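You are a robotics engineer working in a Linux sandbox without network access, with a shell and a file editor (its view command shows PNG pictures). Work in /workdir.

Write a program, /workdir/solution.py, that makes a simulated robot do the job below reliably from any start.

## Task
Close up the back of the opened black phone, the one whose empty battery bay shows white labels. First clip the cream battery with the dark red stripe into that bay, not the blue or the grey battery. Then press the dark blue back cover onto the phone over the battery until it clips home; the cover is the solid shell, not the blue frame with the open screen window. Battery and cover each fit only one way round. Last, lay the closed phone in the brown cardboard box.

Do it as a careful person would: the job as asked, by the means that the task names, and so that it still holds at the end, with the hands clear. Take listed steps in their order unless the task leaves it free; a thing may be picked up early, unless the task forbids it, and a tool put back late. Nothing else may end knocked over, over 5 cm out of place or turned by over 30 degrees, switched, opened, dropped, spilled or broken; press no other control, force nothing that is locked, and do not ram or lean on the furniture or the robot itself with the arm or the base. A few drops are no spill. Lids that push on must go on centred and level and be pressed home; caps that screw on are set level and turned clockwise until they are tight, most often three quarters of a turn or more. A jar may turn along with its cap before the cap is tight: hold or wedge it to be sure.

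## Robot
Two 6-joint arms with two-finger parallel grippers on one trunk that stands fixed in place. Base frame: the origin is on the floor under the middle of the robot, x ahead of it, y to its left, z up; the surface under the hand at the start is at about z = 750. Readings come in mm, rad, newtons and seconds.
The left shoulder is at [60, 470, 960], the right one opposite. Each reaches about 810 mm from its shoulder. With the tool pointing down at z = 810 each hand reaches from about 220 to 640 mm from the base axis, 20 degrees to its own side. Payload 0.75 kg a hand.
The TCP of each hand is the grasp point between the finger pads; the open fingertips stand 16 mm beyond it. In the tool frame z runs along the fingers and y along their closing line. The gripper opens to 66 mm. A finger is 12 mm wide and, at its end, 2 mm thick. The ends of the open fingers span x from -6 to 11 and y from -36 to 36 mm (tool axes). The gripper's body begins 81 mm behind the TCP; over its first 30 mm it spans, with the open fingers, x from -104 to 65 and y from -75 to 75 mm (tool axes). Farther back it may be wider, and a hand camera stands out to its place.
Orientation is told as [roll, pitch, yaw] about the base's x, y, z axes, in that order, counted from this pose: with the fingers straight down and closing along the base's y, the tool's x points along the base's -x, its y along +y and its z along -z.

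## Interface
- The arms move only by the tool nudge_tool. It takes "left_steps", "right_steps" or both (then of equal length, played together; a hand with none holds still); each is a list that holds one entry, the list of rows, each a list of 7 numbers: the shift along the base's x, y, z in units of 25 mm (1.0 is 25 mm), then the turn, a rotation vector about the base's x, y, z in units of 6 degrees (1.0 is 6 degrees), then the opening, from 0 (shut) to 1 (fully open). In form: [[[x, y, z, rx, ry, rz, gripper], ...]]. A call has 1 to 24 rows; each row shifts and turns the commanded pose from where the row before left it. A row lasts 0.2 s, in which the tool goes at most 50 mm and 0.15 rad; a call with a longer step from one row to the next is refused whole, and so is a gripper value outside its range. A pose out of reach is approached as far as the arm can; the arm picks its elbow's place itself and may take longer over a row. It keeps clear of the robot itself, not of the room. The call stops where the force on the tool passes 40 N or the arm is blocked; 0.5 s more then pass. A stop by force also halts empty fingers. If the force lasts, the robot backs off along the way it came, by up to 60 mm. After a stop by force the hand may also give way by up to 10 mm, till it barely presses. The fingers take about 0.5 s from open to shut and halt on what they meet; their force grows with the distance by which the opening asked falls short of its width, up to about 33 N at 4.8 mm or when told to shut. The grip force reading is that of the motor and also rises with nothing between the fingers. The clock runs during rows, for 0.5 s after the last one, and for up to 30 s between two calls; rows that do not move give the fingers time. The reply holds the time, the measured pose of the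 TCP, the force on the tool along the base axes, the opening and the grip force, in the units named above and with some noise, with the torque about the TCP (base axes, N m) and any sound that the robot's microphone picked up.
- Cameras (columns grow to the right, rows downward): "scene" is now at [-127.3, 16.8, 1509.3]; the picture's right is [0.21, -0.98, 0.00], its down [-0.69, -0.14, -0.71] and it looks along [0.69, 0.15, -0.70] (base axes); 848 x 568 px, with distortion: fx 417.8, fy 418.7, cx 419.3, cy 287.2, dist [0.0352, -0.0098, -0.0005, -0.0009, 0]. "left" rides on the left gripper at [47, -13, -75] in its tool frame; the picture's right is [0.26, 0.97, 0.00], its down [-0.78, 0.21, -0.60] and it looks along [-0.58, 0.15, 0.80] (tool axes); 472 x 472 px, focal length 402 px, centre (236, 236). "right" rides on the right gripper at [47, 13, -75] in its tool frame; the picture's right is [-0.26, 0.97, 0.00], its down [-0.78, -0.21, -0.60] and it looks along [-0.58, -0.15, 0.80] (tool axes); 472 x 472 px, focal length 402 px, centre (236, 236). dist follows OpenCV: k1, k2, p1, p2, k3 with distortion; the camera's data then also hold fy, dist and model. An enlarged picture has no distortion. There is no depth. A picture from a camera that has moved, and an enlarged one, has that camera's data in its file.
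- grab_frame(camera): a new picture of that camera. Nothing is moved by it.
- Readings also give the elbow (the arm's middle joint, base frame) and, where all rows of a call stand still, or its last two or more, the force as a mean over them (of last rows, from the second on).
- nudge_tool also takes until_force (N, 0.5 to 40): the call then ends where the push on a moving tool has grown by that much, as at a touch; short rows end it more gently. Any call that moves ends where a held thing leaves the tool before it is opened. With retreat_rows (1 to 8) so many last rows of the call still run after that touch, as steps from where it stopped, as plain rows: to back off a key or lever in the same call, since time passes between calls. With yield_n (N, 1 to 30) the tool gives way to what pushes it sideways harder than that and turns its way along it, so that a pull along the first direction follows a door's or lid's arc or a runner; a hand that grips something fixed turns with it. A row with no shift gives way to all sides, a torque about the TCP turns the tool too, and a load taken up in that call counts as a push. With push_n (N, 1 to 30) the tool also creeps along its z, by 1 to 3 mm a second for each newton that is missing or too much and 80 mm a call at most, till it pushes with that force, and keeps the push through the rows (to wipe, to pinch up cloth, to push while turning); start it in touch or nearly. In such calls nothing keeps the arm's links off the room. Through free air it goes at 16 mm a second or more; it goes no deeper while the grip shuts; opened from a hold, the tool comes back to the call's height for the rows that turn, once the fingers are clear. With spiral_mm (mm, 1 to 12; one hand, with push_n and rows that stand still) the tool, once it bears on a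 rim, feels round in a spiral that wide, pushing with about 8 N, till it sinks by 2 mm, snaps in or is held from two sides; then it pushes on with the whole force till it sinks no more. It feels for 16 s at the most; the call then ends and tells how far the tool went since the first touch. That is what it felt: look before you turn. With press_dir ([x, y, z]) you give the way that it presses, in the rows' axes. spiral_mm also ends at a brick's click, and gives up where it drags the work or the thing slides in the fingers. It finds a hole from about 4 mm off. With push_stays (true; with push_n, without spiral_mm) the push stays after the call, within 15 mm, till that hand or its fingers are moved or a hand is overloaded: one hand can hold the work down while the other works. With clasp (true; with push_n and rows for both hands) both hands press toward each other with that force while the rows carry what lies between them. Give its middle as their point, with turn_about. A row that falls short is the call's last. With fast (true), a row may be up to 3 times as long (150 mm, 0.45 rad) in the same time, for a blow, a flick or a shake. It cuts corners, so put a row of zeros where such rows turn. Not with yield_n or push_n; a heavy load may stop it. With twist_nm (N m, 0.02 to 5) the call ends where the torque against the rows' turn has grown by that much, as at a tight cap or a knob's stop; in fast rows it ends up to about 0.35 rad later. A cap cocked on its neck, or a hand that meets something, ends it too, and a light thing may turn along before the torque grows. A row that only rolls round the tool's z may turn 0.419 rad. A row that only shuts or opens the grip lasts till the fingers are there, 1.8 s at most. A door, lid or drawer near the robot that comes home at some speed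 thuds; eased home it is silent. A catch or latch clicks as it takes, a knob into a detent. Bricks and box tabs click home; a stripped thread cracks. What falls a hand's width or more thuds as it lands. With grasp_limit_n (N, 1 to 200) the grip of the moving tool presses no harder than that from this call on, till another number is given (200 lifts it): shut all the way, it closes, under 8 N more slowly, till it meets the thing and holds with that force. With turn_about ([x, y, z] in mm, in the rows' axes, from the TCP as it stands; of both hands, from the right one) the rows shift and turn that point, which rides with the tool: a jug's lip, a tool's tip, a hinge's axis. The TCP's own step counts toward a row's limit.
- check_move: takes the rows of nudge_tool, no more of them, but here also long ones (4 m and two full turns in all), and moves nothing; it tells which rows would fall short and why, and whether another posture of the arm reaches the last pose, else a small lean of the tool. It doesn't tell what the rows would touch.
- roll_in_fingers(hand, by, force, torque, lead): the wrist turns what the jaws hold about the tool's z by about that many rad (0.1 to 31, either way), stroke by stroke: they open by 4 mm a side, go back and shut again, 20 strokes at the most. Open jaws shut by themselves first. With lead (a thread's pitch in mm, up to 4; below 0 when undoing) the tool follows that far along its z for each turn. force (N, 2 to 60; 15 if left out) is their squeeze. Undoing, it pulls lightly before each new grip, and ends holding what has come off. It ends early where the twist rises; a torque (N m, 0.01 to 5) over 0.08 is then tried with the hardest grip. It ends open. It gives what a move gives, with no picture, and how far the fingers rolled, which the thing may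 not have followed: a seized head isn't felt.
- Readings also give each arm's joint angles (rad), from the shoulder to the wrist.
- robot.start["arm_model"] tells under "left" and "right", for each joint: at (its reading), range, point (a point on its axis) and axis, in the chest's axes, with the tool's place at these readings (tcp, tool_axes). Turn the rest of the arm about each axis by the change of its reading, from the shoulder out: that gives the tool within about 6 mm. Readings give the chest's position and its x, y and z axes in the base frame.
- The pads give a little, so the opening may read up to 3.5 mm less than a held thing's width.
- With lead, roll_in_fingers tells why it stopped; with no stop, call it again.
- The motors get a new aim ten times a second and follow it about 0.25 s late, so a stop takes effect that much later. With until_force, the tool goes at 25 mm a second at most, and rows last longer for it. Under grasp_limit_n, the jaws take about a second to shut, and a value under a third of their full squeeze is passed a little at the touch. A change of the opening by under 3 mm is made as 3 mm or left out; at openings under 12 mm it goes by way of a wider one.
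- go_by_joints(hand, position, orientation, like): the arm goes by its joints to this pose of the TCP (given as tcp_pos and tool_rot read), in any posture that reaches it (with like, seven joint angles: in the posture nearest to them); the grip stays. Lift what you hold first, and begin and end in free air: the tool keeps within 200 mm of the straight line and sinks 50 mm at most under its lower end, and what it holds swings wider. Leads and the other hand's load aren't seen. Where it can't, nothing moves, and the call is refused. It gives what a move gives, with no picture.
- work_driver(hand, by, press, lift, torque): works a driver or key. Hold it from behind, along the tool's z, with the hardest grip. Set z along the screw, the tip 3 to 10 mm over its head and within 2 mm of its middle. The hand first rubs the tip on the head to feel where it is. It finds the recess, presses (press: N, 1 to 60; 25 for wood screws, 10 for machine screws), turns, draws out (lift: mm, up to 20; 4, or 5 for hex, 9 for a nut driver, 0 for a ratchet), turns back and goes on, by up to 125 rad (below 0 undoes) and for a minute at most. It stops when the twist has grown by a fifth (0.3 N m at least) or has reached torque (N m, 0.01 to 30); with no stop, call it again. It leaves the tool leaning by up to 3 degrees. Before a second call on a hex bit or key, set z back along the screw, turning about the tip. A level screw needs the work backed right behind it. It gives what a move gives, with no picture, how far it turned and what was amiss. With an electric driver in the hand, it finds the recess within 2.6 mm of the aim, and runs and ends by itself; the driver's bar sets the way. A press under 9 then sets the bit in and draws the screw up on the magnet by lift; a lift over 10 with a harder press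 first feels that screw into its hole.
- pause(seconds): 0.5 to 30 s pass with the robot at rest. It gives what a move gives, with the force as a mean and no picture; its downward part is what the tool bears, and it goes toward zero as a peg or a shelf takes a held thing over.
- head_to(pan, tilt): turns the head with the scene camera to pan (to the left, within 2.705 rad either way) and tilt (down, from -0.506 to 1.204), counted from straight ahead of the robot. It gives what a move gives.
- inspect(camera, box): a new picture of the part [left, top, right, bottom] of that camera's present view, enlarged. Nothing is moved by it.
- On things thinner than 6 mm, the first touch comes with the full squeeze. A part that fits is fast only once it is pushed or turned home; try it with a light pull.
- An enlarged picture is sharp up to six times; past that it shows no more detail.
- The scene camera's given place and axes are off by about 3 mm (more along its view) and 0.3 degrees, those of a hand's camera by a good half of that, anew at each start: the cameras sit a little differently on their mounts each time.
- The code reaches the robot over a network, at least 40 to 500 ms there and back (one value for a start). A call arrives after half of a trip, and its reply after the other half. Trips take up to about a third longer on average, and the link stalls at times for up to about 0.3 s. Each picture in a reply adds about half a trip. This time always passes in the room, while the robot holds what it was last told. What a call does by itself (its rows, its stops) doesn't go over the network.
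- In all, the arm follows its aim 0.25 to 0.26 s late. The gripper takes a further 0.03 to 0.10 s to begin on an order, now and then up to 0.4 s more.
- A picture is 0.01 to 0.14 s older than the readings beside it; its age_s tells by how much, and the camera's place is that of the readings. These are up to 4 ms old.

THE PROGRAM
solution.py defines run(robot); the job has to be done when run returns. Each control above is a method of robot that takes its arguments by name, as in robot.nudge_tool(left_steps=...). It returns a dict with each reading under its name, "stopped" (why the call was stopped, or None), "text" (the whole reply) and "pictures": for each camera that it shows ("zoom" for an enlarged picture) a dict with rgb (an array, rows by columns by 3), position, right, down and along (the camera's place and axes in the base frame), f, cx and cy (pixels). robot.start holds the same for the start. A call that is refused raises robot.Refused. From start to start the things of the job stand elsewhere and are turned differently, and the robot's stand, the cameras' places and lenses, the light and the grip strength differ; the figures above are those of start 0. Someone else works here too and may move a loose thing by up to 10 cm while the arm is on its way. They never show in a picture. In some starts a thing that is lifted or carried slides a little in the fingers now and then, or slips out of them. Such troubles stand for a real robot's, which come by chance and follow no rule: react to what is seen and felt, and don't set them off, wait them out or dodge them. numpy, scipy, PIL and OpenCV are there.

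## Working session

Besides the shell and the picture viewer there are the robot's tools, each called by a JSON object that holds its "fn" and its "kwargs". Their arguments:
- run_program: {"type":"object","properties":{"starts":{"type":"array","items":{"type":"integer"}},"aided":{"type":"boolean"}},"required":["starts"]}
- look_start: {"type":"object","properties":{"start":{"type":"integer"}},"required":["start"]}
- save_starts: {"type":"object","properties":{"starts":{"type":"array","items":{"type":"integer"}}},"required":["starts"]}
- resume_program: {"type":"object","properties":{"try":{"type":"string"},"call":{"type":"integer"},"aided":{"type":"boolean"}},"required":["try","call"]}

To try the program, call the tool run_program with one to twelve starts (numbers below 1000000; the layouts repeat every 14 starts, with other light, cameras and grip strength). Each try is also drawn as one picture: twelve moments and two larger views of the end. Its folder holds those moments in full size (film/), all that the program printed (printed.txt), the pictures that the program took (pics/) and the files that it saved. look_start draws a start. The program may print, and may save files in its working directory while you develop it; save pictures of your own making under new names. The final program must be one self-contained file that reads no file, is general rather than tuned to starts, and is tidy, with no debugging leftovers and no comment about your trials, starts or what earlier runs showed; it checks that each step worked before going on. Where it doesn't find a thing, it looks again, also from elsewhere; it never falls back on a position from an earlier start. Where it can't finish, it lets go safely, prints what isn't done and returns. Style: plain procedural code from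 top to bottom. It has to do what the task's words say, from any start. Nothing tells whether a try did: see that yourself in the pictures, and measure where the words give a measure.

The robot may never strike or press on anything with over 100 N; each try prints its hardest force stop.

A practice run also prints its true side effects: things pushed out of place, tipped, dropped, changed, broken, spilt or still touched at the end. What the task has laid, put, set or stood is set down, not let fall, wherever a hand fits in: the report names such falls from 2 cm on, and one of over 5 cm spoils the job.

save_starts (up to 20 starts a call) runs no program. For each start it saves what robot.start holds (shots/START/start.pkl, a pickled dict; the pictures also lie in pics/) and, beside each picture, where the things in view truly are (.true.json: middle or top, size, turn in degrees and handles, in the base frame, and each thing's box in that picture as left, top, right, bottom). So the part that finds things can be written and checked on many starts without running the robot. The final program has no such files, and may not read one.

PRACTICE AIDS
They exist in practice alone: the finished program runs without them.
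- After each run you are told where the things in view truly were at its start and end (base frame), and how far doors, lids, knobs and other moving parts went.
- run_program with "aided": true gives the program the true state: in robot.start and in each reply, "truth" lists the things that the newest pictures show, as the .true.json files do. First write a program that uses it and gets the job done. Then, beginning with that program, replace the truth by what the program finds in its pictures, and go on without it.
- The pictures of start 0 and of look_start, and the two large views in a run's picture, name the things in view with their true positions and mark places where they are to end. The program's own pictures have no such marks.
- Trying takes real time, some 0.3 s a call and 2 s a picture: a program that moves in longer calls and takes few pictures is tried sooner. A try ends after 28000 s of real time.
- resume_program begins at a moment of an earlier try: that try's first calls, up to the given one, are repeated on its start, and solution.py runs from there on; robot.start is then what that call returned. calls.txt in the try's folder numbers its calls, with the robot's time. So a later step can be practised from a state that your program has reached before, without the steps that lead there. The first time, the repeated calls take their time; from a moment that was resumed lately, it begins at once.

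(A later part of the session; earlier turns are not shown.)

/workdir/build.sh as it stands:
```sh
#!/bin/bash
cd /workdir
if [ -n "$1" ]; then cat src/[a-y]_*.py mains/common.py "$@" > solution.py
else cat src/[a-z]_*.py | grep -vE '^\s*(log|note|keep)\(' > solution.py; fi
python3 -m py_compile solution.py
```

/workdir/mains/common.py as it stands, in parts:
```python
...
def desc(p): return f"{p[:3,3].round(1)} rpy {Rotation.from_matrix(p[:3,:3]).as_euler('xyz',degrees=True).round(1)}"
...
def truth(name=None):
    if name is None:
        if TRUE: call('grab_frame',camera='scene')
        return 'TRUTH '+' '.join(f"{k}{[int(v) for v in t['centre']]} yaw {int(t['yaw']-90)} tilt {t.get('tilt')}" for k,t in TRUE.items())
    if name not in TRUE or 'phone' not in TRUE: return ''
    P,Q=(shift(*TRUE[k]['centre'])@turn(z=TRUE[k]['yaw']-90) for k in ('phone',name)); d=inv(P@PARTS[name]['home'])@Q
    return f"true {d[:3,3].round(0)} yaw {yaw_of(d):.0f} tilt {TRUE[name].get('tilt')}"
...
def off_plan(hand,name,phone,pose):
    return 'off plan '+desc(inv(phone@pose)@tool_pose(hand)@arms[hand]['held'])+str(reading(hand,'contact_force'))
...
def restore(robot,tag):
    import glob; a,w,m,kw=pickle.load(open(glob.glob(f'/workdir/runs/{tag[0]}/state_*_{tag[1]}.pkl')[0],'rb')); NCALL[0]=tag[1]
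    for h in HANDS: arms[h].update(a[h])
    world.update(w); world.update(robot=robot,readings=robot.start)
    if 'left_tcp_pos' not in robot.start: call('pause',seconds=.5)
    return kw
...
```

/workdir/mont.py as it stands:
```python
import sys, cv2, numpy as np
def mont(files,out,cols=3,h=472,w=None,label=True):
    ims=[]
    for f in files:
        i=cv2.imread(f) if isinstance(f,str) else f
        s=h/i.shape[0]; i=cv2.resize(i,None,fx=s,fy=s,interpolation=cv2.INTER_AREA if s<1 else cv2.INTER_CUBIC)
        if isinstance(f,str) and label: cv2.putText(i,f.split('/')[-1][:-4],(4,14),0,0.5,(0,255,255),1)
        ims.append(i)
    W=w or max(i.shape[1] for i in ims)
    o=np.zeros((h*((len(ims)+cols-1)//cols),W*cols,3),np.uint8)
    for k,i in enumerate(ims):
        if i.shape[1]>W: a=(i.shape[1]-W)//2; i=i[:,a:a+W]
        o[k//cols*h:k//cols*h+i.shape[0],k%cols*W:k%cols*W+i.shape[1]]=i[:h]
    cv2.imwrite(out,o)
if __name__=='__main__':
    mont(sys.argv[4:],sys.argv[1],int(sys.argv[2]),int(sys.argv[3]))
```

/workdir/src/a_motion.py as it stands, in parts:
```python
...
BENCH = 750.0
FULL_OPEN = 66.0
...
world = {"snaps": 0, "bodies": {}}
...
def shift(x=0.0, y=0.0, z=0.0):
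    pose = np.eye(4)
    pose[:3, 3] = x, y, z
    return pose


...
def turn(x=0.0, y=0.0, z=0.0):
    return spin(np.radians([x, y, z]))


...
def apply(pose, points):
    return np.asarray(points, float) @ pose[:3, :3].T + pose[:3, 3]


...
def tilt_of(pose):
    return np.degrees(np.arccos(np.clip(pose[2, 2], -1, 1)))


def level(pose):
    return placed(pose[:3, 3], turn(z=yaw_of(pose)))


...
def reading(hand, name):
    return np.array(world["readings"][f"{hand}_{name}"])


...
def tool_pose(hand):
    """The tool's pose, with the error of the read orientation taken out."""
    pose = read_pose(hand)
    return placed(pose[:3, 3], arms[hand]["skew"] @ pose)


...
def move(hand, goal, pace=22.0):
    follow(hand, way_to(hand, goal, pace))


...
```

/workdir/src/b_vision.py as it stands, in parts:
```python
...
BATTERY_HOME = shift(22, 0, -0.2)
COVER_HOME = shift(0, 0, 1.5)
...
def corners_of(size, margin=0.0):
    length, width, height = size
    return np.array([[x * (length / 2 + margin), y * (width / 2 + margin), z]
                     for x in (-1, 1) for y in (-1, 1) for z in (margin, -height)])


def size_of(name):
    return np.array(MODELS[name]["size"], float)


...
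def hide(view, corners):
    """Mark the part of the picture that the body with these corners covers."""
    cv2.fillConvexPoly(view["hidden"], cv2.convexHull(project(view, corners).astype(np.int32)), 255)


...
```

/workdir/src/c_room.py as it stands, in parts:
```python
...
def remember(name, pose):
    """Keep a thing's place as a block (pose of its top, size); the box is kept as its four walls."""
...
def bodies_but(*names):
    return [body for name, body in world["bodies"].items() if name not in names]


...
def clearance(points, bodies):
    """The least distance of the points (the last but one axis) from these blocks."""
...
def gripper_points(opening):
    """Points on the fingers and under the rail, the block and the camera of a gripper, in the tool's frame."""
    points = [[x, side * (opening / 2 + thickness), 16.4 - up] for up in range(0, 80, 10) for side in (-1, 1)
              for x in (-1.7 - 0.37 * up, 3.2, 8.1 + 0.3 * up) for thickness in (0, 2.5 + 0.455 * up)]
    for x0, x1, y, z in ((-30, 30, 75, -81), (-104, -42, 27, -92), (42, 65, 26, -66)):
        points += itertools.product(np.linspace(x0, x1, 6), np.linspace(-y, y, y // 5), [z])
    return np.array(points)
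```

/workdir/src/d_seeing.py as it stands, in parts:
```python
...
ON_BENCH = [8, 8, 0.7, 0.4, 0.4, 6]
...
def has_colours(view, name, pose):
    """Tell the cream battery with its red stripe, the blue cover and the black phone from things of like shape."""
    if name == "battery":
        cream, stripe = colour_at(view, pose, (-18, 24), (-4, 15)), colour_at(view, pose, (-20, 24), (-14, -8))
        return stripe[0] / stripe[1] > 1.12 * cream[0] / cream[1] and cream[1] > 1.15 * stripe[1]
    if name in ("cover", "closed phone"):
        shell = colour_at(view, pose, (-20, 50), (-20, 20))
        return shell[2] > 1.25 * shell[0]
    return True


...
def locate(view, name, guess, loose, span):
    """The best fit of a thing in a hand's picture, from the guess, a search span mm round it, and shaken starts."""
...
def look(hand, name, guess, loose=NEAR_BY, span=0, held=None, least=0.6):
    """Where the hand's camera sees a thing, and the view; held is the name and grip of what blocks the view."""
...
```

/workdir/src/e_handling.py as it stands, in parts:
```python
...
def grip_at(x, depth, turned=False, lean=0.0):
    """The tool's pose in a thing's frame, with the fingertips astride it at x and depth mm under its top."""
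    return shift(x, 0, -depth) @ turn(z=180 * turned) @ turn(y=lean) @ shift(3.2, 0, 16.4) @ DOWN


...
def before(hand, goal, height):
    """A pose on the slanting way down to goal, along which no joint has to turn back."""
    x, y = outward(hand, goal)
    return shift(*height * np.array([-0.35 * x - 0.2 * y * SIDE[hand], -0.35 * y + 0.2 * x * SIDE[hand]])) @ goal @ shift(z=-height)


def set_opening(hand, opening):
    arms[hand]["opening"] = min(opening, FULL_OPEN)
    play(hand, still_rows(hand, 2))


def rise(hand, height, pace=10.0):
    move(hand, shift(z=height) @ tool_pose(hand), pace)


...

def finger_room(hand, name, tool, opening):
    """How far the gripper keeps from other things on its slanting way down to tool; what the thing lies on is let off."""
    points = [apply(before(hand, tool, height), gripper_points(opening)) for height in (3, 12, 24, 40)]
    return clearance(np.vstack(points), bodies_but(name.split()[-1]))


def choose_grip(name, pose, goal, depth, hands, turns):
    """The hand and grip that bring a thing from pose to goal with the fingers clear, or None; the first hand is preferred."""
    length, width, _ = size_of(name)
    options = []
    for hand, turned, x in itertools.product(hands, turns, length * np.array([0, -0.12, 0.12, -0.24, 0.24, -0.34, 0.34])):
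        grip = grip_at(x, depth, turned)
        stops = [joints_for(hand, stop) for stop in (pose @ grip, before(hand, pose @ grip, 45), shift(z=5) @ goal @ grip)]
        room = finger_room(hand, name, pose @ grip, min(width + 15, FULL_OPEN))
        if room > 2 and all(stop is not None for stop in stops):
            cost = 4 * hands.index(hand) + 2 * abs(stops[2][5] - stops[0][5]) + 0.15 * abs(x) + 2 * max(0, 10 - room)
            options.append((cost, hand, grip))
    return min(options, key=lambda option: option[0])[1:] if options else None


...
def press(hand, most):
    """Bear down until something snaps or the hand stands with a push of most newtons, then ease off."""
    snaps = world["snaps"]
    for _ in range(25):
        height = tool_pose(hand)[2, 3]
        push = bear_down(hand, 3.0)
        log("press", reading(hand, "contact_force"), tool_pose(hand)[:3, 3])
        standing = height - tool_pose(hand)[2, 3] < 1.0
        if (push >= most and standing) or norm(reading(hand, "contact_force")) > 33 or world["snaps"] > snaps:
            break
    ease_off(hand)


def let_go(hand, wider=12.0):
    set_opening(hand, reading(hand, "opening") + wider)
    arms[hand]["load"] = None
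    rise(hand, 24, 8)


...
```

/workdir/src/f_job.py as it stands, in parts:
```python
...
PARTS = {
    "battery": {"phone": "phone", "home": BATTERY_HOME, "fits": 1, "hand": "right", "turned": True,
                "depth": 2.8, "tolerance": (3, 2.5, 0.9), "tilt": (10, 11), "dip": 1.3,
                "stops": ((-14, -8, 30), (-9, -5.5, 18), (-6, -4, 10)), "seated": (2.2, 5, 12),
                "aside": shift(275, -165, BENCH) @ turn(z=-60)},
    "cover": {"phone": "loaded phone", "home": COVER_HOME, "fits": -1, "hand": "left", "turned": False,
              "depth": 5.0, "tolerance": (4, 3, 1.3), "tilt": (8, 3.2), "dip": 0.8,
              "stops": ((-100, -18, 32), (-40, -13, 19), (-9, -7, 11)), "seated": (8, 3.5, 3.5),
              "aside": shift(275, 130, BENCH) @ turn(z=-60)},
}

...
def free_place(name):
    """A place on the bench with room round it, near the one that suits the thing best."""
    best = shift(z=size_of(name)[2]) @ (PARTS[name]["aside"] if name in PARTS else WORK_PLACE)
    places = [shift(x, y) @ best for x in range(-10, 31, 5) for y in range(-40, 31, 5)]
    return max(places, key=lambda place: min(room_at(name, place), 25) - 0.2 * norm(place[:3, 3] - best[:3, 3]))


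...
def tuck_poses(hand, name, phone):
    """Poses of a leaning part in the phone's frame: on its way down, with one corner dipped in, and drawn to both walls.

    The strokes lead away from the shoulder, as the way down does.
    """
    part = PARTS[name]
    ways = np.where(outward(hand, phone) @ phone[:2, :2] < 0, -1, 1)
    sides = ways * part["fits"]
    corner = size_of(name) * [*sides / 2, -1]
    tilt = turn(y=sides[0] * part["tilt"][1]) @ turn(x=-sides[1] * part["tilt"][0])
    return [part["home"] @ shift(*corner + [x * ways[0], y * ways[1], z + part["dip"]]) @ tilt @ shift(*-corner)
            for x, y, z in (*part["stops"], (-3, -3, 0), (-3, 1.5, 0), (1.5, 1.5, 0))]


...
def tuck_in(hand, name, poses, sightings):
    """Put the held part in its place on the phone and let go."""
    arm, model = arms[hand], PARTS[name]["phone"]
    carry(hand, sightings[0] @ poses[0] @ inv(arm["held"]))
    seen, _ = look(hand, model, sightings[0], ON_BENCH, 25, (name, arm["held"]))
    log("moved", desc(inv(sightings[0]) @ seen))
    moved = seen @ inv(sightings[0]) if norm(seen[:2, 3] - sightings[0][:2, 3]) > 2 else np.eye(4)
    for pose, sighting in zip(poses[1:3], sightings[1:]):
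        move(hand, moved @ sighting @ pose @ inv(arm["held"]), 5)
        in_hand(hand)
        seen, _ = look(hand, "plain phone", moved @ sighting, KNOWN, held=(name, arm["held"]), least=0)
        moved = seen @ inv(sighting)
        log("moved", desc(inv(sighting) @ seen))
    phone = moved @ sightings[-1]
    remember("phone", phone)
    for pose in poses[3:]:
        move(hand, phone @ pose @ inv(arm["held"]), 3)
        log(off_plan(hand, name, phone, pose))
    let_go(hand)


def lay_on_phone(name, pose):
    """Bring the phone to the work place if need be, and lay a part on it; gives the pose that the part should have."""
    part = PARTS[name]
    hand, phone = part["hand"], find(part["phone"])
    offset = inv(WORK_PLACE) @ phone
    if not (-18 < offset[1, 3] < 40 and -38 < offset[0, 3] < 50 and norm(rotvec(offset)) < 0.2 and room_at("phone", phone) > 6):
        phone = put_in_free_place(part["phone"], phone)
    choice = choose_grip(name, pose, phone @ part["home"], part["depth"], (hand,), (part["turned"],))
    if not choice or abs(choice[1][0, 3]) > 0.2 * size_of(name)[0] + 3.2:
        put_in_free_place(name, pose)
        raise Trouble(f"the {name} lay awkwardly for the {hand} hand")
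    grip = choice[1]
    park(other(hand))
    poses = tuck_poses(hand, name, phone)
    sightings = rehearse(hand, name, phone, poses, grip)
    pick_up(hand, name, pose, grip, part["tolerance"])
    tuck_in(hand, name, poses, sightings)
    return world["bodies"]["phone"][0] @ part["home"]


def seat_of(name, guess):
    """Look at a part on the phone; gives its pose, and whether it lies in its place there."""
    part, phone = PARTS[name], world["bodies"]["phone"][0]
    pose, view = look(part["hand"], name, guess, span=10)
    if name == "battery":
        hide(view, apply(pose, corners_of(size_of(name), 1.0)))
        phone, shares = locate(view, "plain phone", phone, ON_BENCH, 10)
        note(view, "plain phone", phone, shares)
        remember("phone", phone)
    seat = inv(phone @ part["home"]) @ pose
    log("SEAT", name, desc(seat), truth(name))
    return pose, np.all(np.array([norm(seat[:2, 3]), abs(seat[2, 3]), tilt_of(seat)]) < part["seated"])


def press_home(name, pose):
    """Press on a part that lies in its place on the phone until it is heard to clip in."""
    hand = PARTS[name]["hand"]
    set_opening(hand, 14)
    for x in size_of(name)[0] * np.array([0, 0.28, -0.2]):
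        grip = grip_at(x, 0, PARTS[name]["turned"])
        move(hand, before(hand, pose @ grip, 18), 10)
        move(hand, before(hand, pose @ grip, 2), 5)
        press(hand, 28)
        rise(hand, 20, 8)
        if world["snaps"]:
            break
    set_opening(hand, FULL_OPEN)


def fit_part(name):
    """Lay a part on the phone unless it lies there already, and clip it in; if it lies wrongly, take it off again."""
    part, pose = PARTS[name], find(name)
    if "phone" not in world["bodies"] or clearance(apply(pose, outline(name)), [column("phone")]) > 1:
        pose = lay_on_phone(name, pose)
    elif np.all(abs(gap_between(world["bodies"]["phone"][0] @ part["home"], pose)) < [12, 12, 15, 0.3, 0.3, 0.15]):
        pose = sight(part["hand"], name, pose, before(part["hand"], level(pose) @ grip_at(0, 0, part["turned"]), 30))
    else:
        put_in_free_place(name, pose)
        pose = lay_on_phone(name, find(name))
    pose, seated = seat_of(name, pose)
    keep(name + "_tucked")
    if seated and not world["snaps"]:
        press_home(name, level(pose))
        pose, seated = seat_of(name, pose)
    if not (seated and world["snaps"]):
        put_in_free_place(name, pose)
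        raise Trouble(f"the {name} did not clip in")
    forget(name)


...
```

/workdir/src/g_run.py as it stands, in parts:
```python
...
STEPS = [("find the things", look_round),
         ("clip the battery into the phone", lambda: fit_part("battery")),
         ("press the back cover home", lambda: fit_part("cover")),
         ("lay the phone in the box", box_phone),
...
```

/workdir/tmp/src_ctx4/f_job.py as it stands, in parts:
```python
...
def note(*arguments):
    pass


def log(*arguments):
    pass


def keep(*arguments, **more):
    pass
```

```bash
cd /workdir && cat mains/common.py mains/full.py mains/res.py tmp/cfg.py; cat sum.py show.sh shots.py; ls runs
```

```text
import sys,pickle,os
def desc(p): return f"{p[:3,3].round(1)} rpy {Rotation.from_matrix(p[:3,:3]).as_euler('xyz',degrees=True).round(1)}"
def sh(s): return ' '.join(f'{k}:{v:.2f}' for k,v in sorted(s.items()))
def extra(r):
    return [l for l in r['text'].split('\n') if not l.startswith(('left_','right_','time','chest','head pan')) and 'joints allow' not in l]
NCALL=[0]; TRUE={}; TN={'opened keypad phone':'phone','phone back cover':'cover','cream phone battery':'battery'}
def truth(name=None):
    if name is None:
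        if TRUE: call('grab_frame',camera='scene')
        return 'TRUTH '+' '.join(f"{k}{[int(v) for v in t['centre']]} yaw {int(t['yaw']-90)} tilt {t.get('tilt')}" for k,t in TRUE.items())
    if name not in TRUE or 'phone' not in TRUE: return ''
    P,Q=(shift(*TRUE[k]['centre'])@turn(z=TRUE[k]['yaw']-90) for k in ('phone',name)); d=inv(P@PARTS[name]['home'])@Q
    return f"true {d[:3,3].round(0)} yaw {yaw_of(d):.0f} tilt {TRUE[name].get('tilt')}"
def true_pose(name):
    t=TRUE.get({'closed phone':'cover'}.get(name,name.split()[-1]))
    return f"TRUE {[int(v) for v in t['centre'][:2]]} top {t['foot_top_z'][1]:.0f} yaw {t['yaw']-90:.0f} tilt {t.get('tilt')}" if t else ''
def off_plan(hand,name,phone,pose):
    return 'off plan '+desc(inv(phone@pose)@tool_pose(hand)@arms[hand]['held'])+str(reading(hand,'contact_force'))
_call=call
def call(name,**a):
    r=_call(name,**a); NCALL[0]+=1
    if name=='nudge_tool':
        h='left' if 'left_steps' in a else 'right'
        open('trace.txt','a').write(f"{NCALL[0]} {h[0]} n{len(a[h+'_steps'][0])} q{np.round(r[h+'_joint angles'],3)[[0,1,3,5]].tolist()} p{np.round(r[h+'_tcp_pos']).astype(int).tolist()} F{np.round(r[h+'_contact_force']).astype(int).tolist()} o{r[h+'_opening']} {'STOP' if r['stopped'] else ''}\n")
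    for t in r.get('truth') or []:
        if t['name'] in TN: TRUE[TN[t['name']]]=t
    if name in('nudge_tool','pause') and (extra(r) or r['stopped']): print('   #',NCALL[0],r['time'],r['stopped'],extra(r))
    return r
SHOT=[0]
def shot(view,items,tag=''):
    im=(255*(view['rgb'][...,::-1]/255.)**.75).astype(np.uint8).copy()
    for name,pose in items:
        m=MODELS[name]; s=showing(view,m,pose)
        for a in project(view,apply(pose,m['points'][s])):
            if 0<a[0]<im.shape[1] and 0<a[1]<im.shape[0] and not view['hidden'][int(a[1]),int(a[0])]: cv2.circle(im,(int(a[0]*4-2),int(a[1]*4-2)),3,(0,255,0),-1,cv2.LINE_AA,2)
    cv2.putText(im,f'{SHOT[0]} {tag}',(5,20),0,.6,(0,0,255),2); cv2.imwrite(f'v{SHOT[0]:03d}.jpg',im); SHOT[0]+=1
def keep(tag,**kw):
    pickle.dump((arms,{k:v for k,v in world.items() if k not in('robot','readings')},world['robot'].start.get('arm_model'),kw),open(f'state_{tag}_{NCALL[0]}.pkl','wb')); print('KEPT',tag,'call',NCALL[0])
def restore(robot,tag):
    import glob; a,w,m,kw=pickle.load(open(glob.glob(f'/workdir/runs/{tag[0]}/state_*_{tag[1]}.pkl')[0],'rb')); NCALL[0]=tag[1]
    for h in HANDS: arms[h].update(a[h])
    world.update(w); world.update(robot=robot,readings=robot.start)
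    if 'left_tcp_pos' not in robot.start: call('pause',seconds=.5)
    return kw
def note(view,name,pose,shares,args=None,tag=""):
    pickle.dump((dict(view,rgb=view['rgb'].astype(np.uint8)),name,pose,args),open(f'w{SHOT[0]:03d}.pkl','wb'))
    print(f'  [{SHOT[0]}] #{NCALL[0]}',name,desc(pose),sh(shares),tag); shot(view,[(name,pose)],name)
def log(*a): print('  ',*a)
def run(robot):
    sys.stdout=open('out.txt','w',buffering=1); np.set_printoptions(suppress=True,linewidth=250,precision=1)
    try: test(robot)
    except SystemExit as e: print('EXIT',e)
    except Exception:
        import traceback; print('CRASH',traceback.format_exc()[-900:])
def test(robot):
    begin(robot); work(robot)
def test(robot):
    restore(robot,STATE); work(robot,FIRST)
STATE=('032_start8',284); FIRST=3; ATTEMPTS=1
import sys,glob,re
lim=int(sys.argv[2]) if len(sys.argv)>2 else 9
for d in sorted(glob.glob(f'/workdir/runs/{sys.argv[1]}*')):
    L=open(d+'/out.txt').read().split('\n'); out=[]; n=0
    for l in L:
        m=re.search(r'#\s?(\d+)',l); n=m.group(1) if m and ('[' in l) else n
        if not re.search(r'SEAT|Trouble|TRUTH|Not done|EXIT|CRASH|Error|lies|heard: [^s]|calibrated .* 0\.[0-7]',l): continue
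        l=re.sub(r' +',' ',l.replace(' rpy ',' ')); l=l.replace('[ ','[').replace(' ]',']')
        l=re.sub(r'Trouble while trying to [^:]*:',f'! #{n}',l); l=re.sub(r'the (left|right) arm was stopped: stopped in row \d+ \(\w+ hand\):',r'\1 STOP',l); l=re.sub(r'; the command.*','',l)
        l=l.replace('the held thing left the tool','SLIP').replace(' yaw ',' y').replace(' tilt ',' t').replace('.]',']').replace('. ',' ')
        if l.startswith(' SEAT') and out and out[-1].startswith(l[:11]): continue
        if 'TRUTH' in l:
            if any(l==o for o in out): continue
        elif out and re.sub(r'#\d+','',l)==re.sub(r'#\d+','',out[-1]): continue
        out.append(l)
    print('==',d[14:],open(d+'/calls.txt').read().strip().split('\n')[-1][:14],'reach:',sum('out of reach' in l for l in L),'troubles:',sum('Trouble' in l for l in L),'DONE' if 'Done.' in L else 'NOT DONE')
    for l in out[:lim]: print(l[:135])
#!/bin/bash
# show.sh run from to : compact log between two patterns
sed -n "/$2/,/${3:-ZZZZ}/p" runs/$1/out.txt | grep -v KEPT | cut -c1-${4:-170} | sed 's/ rpy / /g; s/\[ */[/g; s/  */ /g; s/:1.00//g'
import sys,glob
from mont import mont
d=sys.argv[1] if sys.argv[1]!='-' else sorted(glob.glob('runs/*'))[-1]
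fs=sorted(glob.glob(d+'/v*.jpg'))
if len(sys.argv)>2: fs=[fs[int(i)] for i in sys.argv[2:]]
mont(fs,'tmp/a.png',min(4,len(fs)) if len(fs)!=6 else 3,350 if len(fs)>6 else 420)
002_start0
003_start0
004_start13
005_start3
006_start1
007_start10
007_start4
008_start2
009_start2
010_start2
011_start2
012_start14
012_start15
012_start16
012_start17
012_start18
012_start19
012_start20
013_start3
014_start3
015_start3
016_start3
017_start3
018_start17
019_start17
020_start17
021_start17
022_start17
023_start14
024_start14
025_start0
026_start14
027_start14
028_start14
029_start1
029_start11
029_start13
029_start4
030_start4
031_start4
032_start1
032_start12
032_start13
032_start3
032_start5
032_start8
033_start8
034_start12
035_start12
035_start13
035_start5
035_start8
```

```bash
cd /workdir && python3 sum.py 035 30; cat lib.py; ls runs/035_start5 | head -30; ls runs/035_start5/*.pkl | grep state
```

```text
== 035_start12 194 448.7 s gr reach: 0 troubles: 12 NOT DONE
! #71 right STOP SLIP
 TRUTH phone[271, -14, 756] y-90 t1 cover[350, 150, 781] y0 t0 battery[344, -63, 767] y-87 t90
! #83 the battery is not where the left hand expects it
Not done: clip the battery into the phone, press the back cover home, lay the phone in the box, take the hands away
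== 035_start13 287 432.8 s nu reach: 0 troubles: 2 DONE
 SEAT battery [0.5 0.2 0.6] [-2.3 -1.3 0.5] true [-0 -0 2] y-0 t1
! #124 the cover lay awkwardly for the left hand
 TRUTH phone[285, -2, 756] y-89 t1 cover[267, 137, 754] y-62 t0 battery[286, -24, 758] y-89 t1
 SEAT cover [-2.6 -0.9 4.8] [4.4 -2.4 -0.4] true [-3 -1 6] y-0 t4
! #191 the cover did not clip in
 TRUTH phone[286, -2, 756] y-89 t1 cover[266, 139, 754] y-60 t0 battery[286, -24, 758] y-89 t1
 SEAT cover [1.2 -0.1 2.2] [-0.7 1.6 -1] true [0 1 2] y-0 t1
 lies [-17 -1.1 -43.3] [0.5 3.2 -88.5]
== 035_start5 800 1559.5 s n reach: 0 troubles: 13 DONE
! #67 right STOP SLIP
 TRUTH phone[280, -33, 756] y-90 t1 battery[311, -117, 753] y-44 t0 cover[350, 100, 781] y0 t0
 SEAT battery [0.1 0.2 0.8] [-1.8 -1.8 0.3] true [0 0 2] y0 t1
 SEAT cover [-2 1.9 6.3] [7.4 -2.9 0.2] true [-2 -1 6] y0 t7
! #210 the cover did not clip in
 TRUTH phone[286, -31, 756] y-90 t1 battery[286, -53, 758] y-90 t1 cover[266, 137, 754] y-61 t0
 SEAT cover [4.6 2.2 -1.3] [0.3 3.5 -0.2] true [0 0 2] y-1 t1
! #277 the cover did not clip in
 TRUTH phone[289, -31, 756] y-90 t1 battery[289, -53, 758] y-90 t1 cover[267, 134, 754] y-61 t0
 SEAT cover [0.1 2.8 4] [-0.1 -2.5 -0.8] true [0 -0 4] y0 t3
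! #343 the cover did not clip in
 TRUTH phone[292, -33, 756] y-91 t1 battery[291, -54, 758] y-91 t1 cover[268, 132, 754] y-60 t0
 SEAT cover [-1.7 1.4 3.4] [0 -3.2 -0] true [-4 -1 4] y0 t3
! #409 left STOP the force on the tool passed its limit at 40 N (the readings are from after the stop)
 TRUTH phone[293, -36, 756] y-91 t1 battery[293, -57, 758] y-91 t1 cover[293, -31, 762] y-91 t3
 SEAT cover [-1.2 1.6 2.9] [-0 -2.9 0.3] true [-5 -0 4] y0 t3
! #441 left STOP the force on the tool passed its limit at 40 N (the readings are from after the stop)
 TRUTH phone[292, -34, 756] y-91 t1 battery[292, -56, 758] y-90 t1 cover[292, -30, 762] y-91 t3
 SEAT cover [-3.1 0.7 2.9] [-0.2 -3 0.5] true [-4 -0 4] y0 t3
! #472 left STOP the force on the tool passed its limit at 40 N (the readings are from after the stop)
 TRUTH phone[291, -33, 756] y-91 t1 battery[291, -55, 758] y-90 t1 cover[291, -28, 761] y-91 t3
 SEAT cover [-4.3 -0.9 3.2] [-0.1 -2.9 0.7] true [-5 -0 4] y0 t3
! #543 the cover did not clip in
 TRUTH phone[289, -32, 756] y-91 t1 battery[289, -54, 758] y-90 t1 cover[268, 133, 754] y-60 t0
! #579 left STOP SLIP
 TRUTH phone[289, -32, 756] y-91 t1 battery[289, -54, 758] y-90 t1 cover[270, -3, 761] y-92 t12
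! #597 left STOP SLIP
 TRUTH phone[289, -33, 756] y-91 t1 battery[288, -54, 758] y-91 t1 cover[276, 144, 754] y-64 t0
 SEAT cover [3.7 3 3.4] [-0.2 0.3 0.4] true [-3 -0 4] y0 t3
! #662 left STOP the force on the tool passed its limit at 40 N (the readings are from after the stop)
== 035_start8 208 349.9 s nu reach: 0 troubles: 3 DONE
! #28 the phone is not where the right hand expects it
 TRUTH phone[266, -5, 756] y16 t1 battery[350, -150, 788] y0 t0 cover[350, 100, 781] y0 t0
! #30 right STOP SLIP
 SEAT battery [0.4 0.3 0.8] [-1.8 -1.4 -0.2] true [0 0 2] y0 t1
 SEAT cover [1.1 0.9 1.2] [0.6 1.6 -0.2] true [0 1 2] y0 t1
 lies [-5.8 9.6 -47] [-1.4 -1.4 13.6]
! #205 right STOP the force on the tool passed its limit at 40 N (the readings are from after the stop)
 TRUTH phone[566, -28, 759] y8 t1 battery[588, -25, 761] y8 t1 cover[566, -28, 762] y8 t1
import glob,numpy as np,cv2,pickle,json,time
exec(''.join(open(f).read() for f in sorted(glob.glob('/workdir/src/[a-y]_*.py'))))
from mont import mont
np.set_printoptions(suppress=True,linewidth=200,precision=2)
def draw(view,items,gamma=.8,hidden=False):
    im=(255*(view['rgb'][...,::-1]/255.)**gamma).astype(np.uint8).copy()
    if hidden: im[view['hidden']>0,2]=120
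    for name,pose in items:
        m=MODELS[name]; s=showing(view,m,pose)
        for a in project(view,apply(pose,m['points'][s])): cv2.circle(im,(int(a[0]*4-2),int(a[1]*4-2)),3,(0,255,0),-1,cv2.LINE_AA,2)
    return im
def desc(p): return f"{p[:3,3].round(1)} rpy {Rotation.from_matrix(p[:3,:3]).as_euler('xyz',degrees=True).round(1)}"
def sh(s): return {str(k):round(float(v),2) for k,v in s.items()}
def loadpic(f):
    j=json.load(open(f[:-4]+'.json')); j['rgb']=cv2.imread(f)[...,::-1].copy(); return j
def loadview(run,i):
    d=glob.glob(f'/workdir/runs/{run:03d}_*')[0] if isinstance(run,int) else run
    v,name,pose,args=pickle.load(open(f'{d}/w{i:03d}.pkl','rb')); v['rgb']=v['rgb'].astype(np.float32); return v,name,pose,args
calls.txt
film
film.png
out.txt
pics
printed.txt
solution.py
state_battery_tucked_136.pkl
state_cover_tucked_188.pkl
state_cover_tucked_254.pkl
state_cover_tucked_321.pkl
state_cover_tucked_387.pkl
state_cover_tucked_419.pkl
state_cover_tucked_451.pkl
state_cover_tucked_482.pkl
state_cover_tucked_641.pkl
state_cover_tucked_672.pkl
state_cover_tucked_738.pkl
state_step0_11.pkl
state_step1_145.pkl
state_step2_750.pkl
state_step3_797.pkl
state_step4_800.pkl
state_trouble_211.pkl
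state_trouble_278.pkl
state_trouble_344.pkl
state_trouble_410.pkl
state_trouble_442.pkl
state_trouble_473.pkl
state_trouble_544.pkl
runs/035_start5/state_battery_tucked_136.pkl
runs/035_start5/state_cover_tucked_188.pkl
runs/035_start5/state_cover_tucked_254.pkl
runs/035_start5/state_cover_tucked_321.pkl
runs/035_start5/state_cover_tucked_387.pkl
runs/035_start5/state_cover_tucked_419.pkl
runs/035_start5/state_cover_tucked_451.pkl
runs/035_start5/state_cover_tucked_482.pkl
runs/035_start5/state_cover_tucked_641.pkl
runs/035_start5/state_cover_tucked_672.pkl
runs/035_start5/state_cover_tucked_738.pkl
runs/035_start5/state_step0_11.pkl
runs/035_start5/state_step1_145.pkl
runs/035_start5/state_step2_750.pkl
runs/035_start5/state_step3_797.pkl
runs/035_start5/state_step4_800.pkl
runs/035_start5/state_trouble_211.pkl
runs/035_start5/state_trouble_278.pkl
runs/035_start5/state_trouble_344.pkl
runs/035_start5/state_trouble_410.pkl
runs/035_start5/state_trouble_442.pkl
runs/035_start5/state_trouble_473.pkl
runs/035_start5/state_trouble_544.pkl
runs/035_start5/state_trouble_580.pkl
runs/035_start5/state_trouble_598.pkl
runs/035_start5/state_trouble_663.pkl
runs/035_start5/state_trouble_68.pkl
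runs/035_start5/state_trouble_695.pkl
runs/035_start5/state_trouble_767.pkl
```

```bash
cd /workdir && grep -E "off plan|SEAT|moved" runs/035_start5/out.txt | sed 's/ rpy / /g; s/\[ */[/g; s/  */ /g' | cut -c1-120 | sed -n 8,48p
```

```text
 SEAT battery [0. -0.1 0.6] [-0.2 -2.1 0.1] true [0. 0. 2.] yaw 0 tilt 1
 moved [0.1 0.4 0. ] [0. 0. -0.]
 moved [-0. -0. 0.] [-0. 0. 0.]
 moved [-0. 0. -0.] [-0. 0. 0.]
 off plan [-1.9 -0.6 -0. ] [-0.3 0.3 -0.1][-8.2 17.6 4.4]
 off plan [0.8 1.6 -0.9] [-0.1 0. -0.2][-6.7 16.4 2.7]
 off plan [-2. -0.1 0. ] [-0. 0.5 0.4][-6.5 19.3 2.8]
 SEAT cover [-2. 1.9 6.3] [7.4 -2.9 0.2] true [-2. -1. 6.] yaw 0 tilt 7
 moved [-0.1 0.1 0.1] [-0. 0. -0.1]
 moved [0. -0. 0.] [-0. 0. -0.]
 moved [0. -0. 0.] [-0. 0. -0.]
 off plan [-0.7 -0.2 0.2] [0.3 0.1 -0.2][-7.5 18.8 3.2]
 off plan [0.7 -0.5 -0.3] [-0.2 -0.2 0. ][-7.2 15.2 2.6]
 off plan [-0.7 -0.2 -0.9] [-0.2 0.2 0. ][-7.2 19.1 3. ]
 SEAT cover [4.6 2.2 -1.3] [0.3 3.5 -0.2] true [0. 0. 2.] yaw -1 tilt 1
 moved [-0.2 -0. -0. ] [-0. 0. -0.1]
 moved [-0. 0. 0.] [0. 0. 0.]
 moved [-0. 0. 0.] [-0. 0. 0.]
 off plan [-0.3 0.7 -0.4] [0. 0.2 -0. ][-8. 18.6 2.9]
 off plan [0.2 -0.3 0. ] [0.1 0.1 -0.2][-7.1 15.9 3.1]
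 off plan [-1. 0.2 -0.2] [-0.2 0.1 0.2][-7.5 20. 3. ]
 SEAT cover [0.1 2.8 4. ] [-0.1 -2.5 -0.8] true [0. -0. 4.] yaw 0 tilt 3
 moved [-0. -0.1 0.1] [-0. 0.1 -0.1]
 moved [0. -0. 0.] [-0. 0. -0.]
 moved [-0. -0. 0.] [0. 0. -0.]
 off plan [-0.5 -0.1 -0.3] [0.2 0.2 0.1][-7.9 18.3 2.2]
 off plan [0.2 -0.9 -1.1] [-0.2 0.1 0.1][-7.1 14. 2.7]
 off plan [-1.6 -0.5 -1.2] [-0.1 -0. -0.2][-7.7 20.4 3.2]
 SEAT cover [-1.7 1.4 3.4] [0. -3.2 -0. ] true [-4. -1. 4.] yaw 0 tilt 3
 SEAT cover [-1.2 1.6 2.9] [-0. -2.9 0.3] true [-5. -0. 4.] yaw 0 tilt 3
 SEAT cover [-3.1 0.7 2.9] [-0.2 -3. 0.5] true [-4. -0. 4.] yaw 0 tilt 3
 SEAT cover [-4.3 -0.9 3.2] [-0.1 -2.9 0.7] true [-5. -0. 4.] yaw 0 tilt 3
 SEAT cover [-5.5 -1.3 3. ] [-0.2 -2.9 0.9] true [-5. -1. 4.] yaw 0 tilt 3
 moved [0. -0.1 0.1] [-0. 0. -0.1]
 moved [-0. 0.4 0. ] [0. -0. 0.]
 moved [0.1 0.2 -0. ] [-0. 0. -0.3]
 moved [-0. -0. 0.] [-0. 0. 0.]
 moved [0. 0. 0.] [-0. 0. 0.]
 off plan [-0.5 0.9 -0.3] [0.1 0.1 -0.4][-8.7 18. 3.4]
 off plan [-0.5 -0.5 -0.7] [-0.1 -0.1 0.2][-8. 18.9 3.4]
 off plan [-0. 0. 0.1] [0. -0.3 -0.1][-7.3 19.3 4. ]
```

View /workdir/start0/pics/000_scene.png

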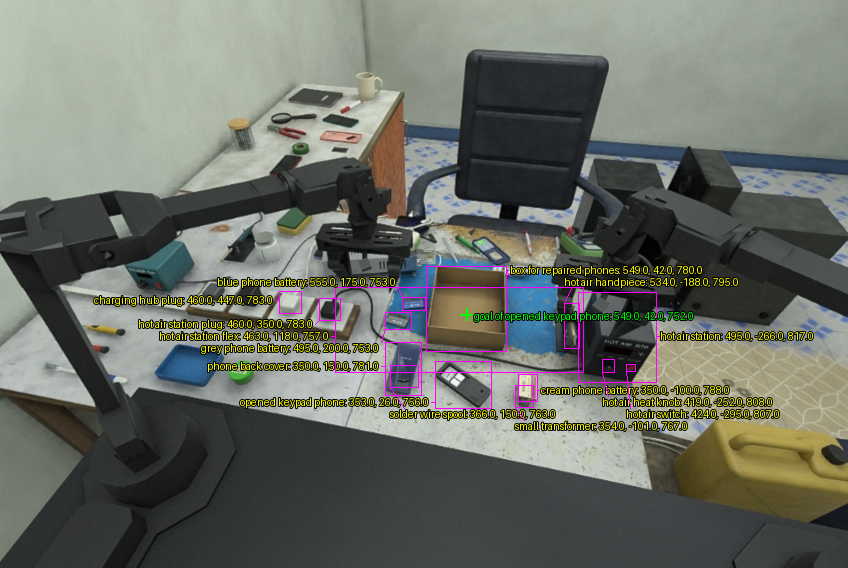

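```bash
cd /workdir && ls shots | head -30; python3 - <<'E'
import json,glob
for s in (0,5):
    f=sorted(glob.glob(f'shots/{s}/pics/*scene*.true.json'))
    j=json.load(open(f[0])); T=j if isinstance(j,list) else j.get('things',j)
    for t in T: print(s,t['name'],[int(v) for v in t.get('centre',t.get('top',[0]))],t.get('size'),t.get('yaw'))
    break
E
```

```text
0
1
10
11
12
13
2
3
4
5
6
7
8
9
0 opened keypad phone [353, 26, 756] [47.0, 114.0, 10.0] 151.0
0 box for repaired phones [549, 42, 752] [190.0, 160.0] -176.0
0 phone back cover [350, 150, 781] [52.0, 119.0, 7.0] 90.0
0 cream phone battery [350, -100, 788] [34.0, 53.0, 5.0] 90.0
0 solder wire spool [366, 150, 763] [57.0, 88.0, 27.0] 90.0
0 hot air heat knob [419, -252, 808] None None
0 small transformer [354, -101, 767] [31.0, 53.0, 35.0] 90.0
0 hot air station plug [460, 350, 783] [36.0, 40.0, 43.0] 90.0
0 hot air switch [424, -295, 807] None None
0 hot air station flex [463, 118, 757] None None
0 grey phone battery [495, 200, 753] [34.0, 53.0, 5.0] 172.0
0 hot air station [495, -266, 817] [100.0, 136.0, 135.0] -90.0
0 blue phone battery [555, 175, 753] [34.0, 53.0, 5.0] -160.0
0 hot air handpiece [534, -188, 795] [184.0, 32.0, 32.0] -180.0
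0 charging hub plug [460, 447, 783] [36.0, 40.0, 43.0] 90.0
0 box for repaired phones [549, 42, 780] [200.0, 170.0, 60.0] -176.0
```

```bash
cd /workdir && cp -r src tmp/src_ctx5 && python3 - <<'E'
import re
def sub(f,a,b):
    s=open(f).read(); assert s.count(a)==1,(f,a,s.count(a)); open(f,'w').write(s.replace(a,b))
sub('src/d_seeing.py',"return stripe[0] / stripe[1] > 1.12 * cream[0] / cream[1] and cream[1] > 1.15 * stripe[1]",
 "return cream[0] > 1.03 * cream[2] and cream[1] > 1.25 * stripe[1] and stripe[0] / stripe[1] > 1.12 * cream[0] / cream[1]")
sub('src/e_handling.py','''def finger_room(hand, name, tool, opening):
    """How far the gripper keeps from other things on its slanting way down to tool; what the thing lies on is let off."""
    points = [apply(before(hand, tool, height), gripper_points(opening)) for height in (3, 12, 24, 40)]
    return clearance(np.vstack(points), bodies_but(name.split()[-1]))


def choose_grip(name, pose, goal, depth, hands, turns):''','''def finger_room(hand, name, tool, opening):
    """How far the gripper keeps from other things on its slanting way down to tool."""
    points = [apply(before(hand, tool, height), gripper_points(opening)) for height in (3, 12, 24, 40)]
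    return clearance(np.vstack(points), bodies_but(name.split()[-1], *[f"{name} stand"] * int(tool[2, 3] > BENCH + 38)))


def choose_grip(name, pose, goal, depth, hands, turns, spread=(0, -0.12, 0.12, -0.24, 0.24, -0.34, 0.34)):''')
sub('src/e_handling.py','length * np.array([0, -0.12, 0.12, -0.24, 0.24, -0.34, 0.34])):','length * np.array(spread)):')
sub('src/e_handling.py','norm(reading(hand, "contact_force")) > 33','norm(reading(hand, "contact_force")) > 32')
sub('src/f_job.py','''(part["turned"],))
    if not choice or abs(choice[1][0, 3]) > 0.2 * size_of(name)[0] + 3.2:''','''(part["turned"],), (0, -0.12, 0.12))
    if not choice:''')
sub('src/f_job.py','''(-6, -4, 10)), "seated": (2.2, 5, 12),
                "aside": shift(275, -165, BENCH) @ turn(z=-60)},''','''(-6, -4, 10)),
                "strokes": ((-3, -3, 0), (-3, 1.5, 0), (1.5, 1.5, 0)),
                "aside": shift(275, -165, BENCH) @ turn(z=-60)},''')
sub('src/f_job.py','''(-9, -7, 11)), "seated": (8, 3.5, 3.5),
              "aside": shift(275, 130, BENCH) @ turn(z=-60)},''','''(-9, -7, 11)),
              "strokes": ((-4.5, -4, 0), (4, -4, 0), (4.5, 3, 0), (7.5, 3.5, 0)),
              "aside": shift(270, 170, BENCH) @ turn(z=-75)},''')
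sub('src/f_job.py','''    places = [shift(x, y) @ best for x in range(-10, 31, 5) for y in range(-40, 31, 5)]
''','''    ys = range(-50, 91, 5) if name == "cover" else range(-40, 31, 5)
    places = [shift(x, y) @ best for x in range(-10, 31, 5) for y in ys]
''')
sub('src/f_job.py','''(*part["stops"], (-3, -3, 0), (-3, 1.5, 0), (1.5, 1.5, 0))]''','''part["stops"] + part["strokes"]]''')
sub('src/f_job.py','''    phone = moved @ sightings[-1]
    remember("phone", phone)
    for pose in poses[3:]:
        move(hand, phone @ pose @ inv(arm["held"]), 3)
        log(off_plan(hand, name, phone, pose))
    let_go(hand)
''','''    phone = moved @ sightings[-1]
    remember("phone", phone)
    ways, ahead = np.sign(poses[-1] - poses[3])[:2, 3], np.zeros(2)
    for pose in poses[3:]:
        move(hand, phone @ shift(*ahead) @ pose @ inv(arm["held"]), 3)
        ahead = ways * np.maximum(0, ways * (inv(phone) @ tool_pose(hand) @ arm["held"] - pose)[:2, 3])
        log(off_plan(hand, name, phone, pose))
    let_go(hand)
''')
s=open('src/f_job.py').read()
a=s.index('def seat_of('); b=s.index('def press_home(')
s=s[:a]+'''def seat_battery(guess):
    """Look at the battery on the phone; gives its pose, and whether it lies in the bay."""
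    battery, view = look(PARTS["battery"]["hand"], "battery", guess, span=10)
    hide(view, apply(battery, corners_of(size_of("battery"), 1.0)))
    phone, shares = locate(view, "plain phone", world["bodies"]["phone"][0], ON_BENCH, 10)
    note(view, "plain phone", phone, shares)
    remember("phone", phone)
    seat = inv(phone @ BATTERY_HOME) @ battery
    log("SEAT battery", desc(seat), truth("battery"))
    return battery, norm(seat[:2, 3]) < 2.2 and abs(seat[2, 3]) < 5 and tilt_of(seat) < 12


def seat_cover(cover):
    """Look at the cover on the phone, and push it toward an edge that rides on the phone until it drops over.

    Gives its pose, and whether it lies level.
    """
    hand, phone = PARTS["cover"]["hand"], world["bodies"]["phone"][0]
    for _ in range(4):
        set_opening(hand, FULL_OPEN)
        move(hand, before(hand, level(cover) @ grip_at(-30, 0), 45), 12)
        cover, _ = look(hand, "cover", cover, span=14)
        seat = inv(phone @ COVER_HOME) @ cover
        rises = seat[2, :2] * size_of("cover")[:2]
        log("SEAT cover", desc(seat), rises, truth("cover"))
        if abs(rises).max() < 3 or tilt_of(seat) > 12:
            break
        uphill = np.sign(rises) * (abs(rises) == abs(rises).max())
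        start = level(cover) @ shift(*-uphill * (size_of("cover")[:2] / 2 + [10, 14])) @ grip_at(0, 8)
        set_opening(hand, 14)
        for height in (25, 0):
            move(hand, before(hand, start, height), 8)
        move(hand, shift(*level(cover)[:3, :2] @ uphill * 13) @ start, 3)
        rise(hand, 25, 8)
    return cover, abs(rises).max() < 3


'''+s[b:]
s=s.replace('''    pose, seated = seat_of(name, pose)
    keep(name + "_tucked")''','''    keep(name + "_tucked")
    pose, seated = seat(pose)''').replace("pose, seated = seat_of(name, pose)","pose, seated = seat(pose)").replace("def fit_part(name):","def fit_part(name, seat):").replace("press(hand, 28)","press(hand, 26)")
open('src/f_job.py','w').write(s)
sub('src/g_run.py','fit_part("battery")','fit_part("battery", seat_battery)')
sub('src/g_run.py','fit_part("cover")','fit_part("cover", seat_cover)')
E
ls runs/035_start13/*.pkl | grep state; grep -n "SEAT cover" -B3 runs/035_start13/out.txt | cut -c1-150 | head -8
```

```text
runs/035_start13/state_battery_tucked_87.pkl
runs/035_start13/state_cover_tucked_168.pkl
runs/035_start13/state_cover_tucked_235.pkl
runs/035_start13/state_step0_11.pkl
runs/035_start13/state_step1_97.pkl
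runs/035_start13/state_step2_247.pkl
runs/035_start13/state_step3_283.pkl
runs/035_start13/state_step4_287.pkl
runs/035_start13/state_trouble_125.pkl
runs/035_start13/state_trouble_192.pkl
116-   off plan [ 2.3  0.3 -0.1] rpy [ 0.1 -0.5  0.2][ 0.8 -4.   3. ]
117-   off plan [-3.2 -0.6 -0. ] rpy [-0.2  0.2 -0.1][-7.  15.4  2.9]
118-  [68] #168 cover [284.2   3.8 769.3] rpy [  4.1  -2.4 -89.7] body:0.90 
119:   SEAT cover [-2.6 -0.9  4.8] rpy [ 4.4 -2.4 -0.4] true [-3. -1.  6.] yaw -0 tilt 4
--
162-   off plan [-0.6 -0.2 -0.1] rpy [-0.1  0.2  0.1][-7.7 16.4  3. ]
163-   off plan [ 0.   0.5 -0.8] rpy [-0.   0.  -0.1][-6.5 16.2  4.3]
164-  [95] #235 cover [285.3  -0.2 766.5] rpy [ -0.8   1.7 -90. ] body:0.69 
```

```bash
cd /workdir && cat > mains/seat1.py <<'E'
def test(robot):
    restore(robot,('035_start13',168)); world['snaps']=0
    pose=world['bodies']['phone'][0]@COVER_HOME
    pose,seated=seat_cover(pose); log(seated)
    if seated:
        press_home('cover',level(pose)); log(world['snaps']); seat_cover(pose)
E
./build.sh mains/seat1.py
```

```text
(no output)
```

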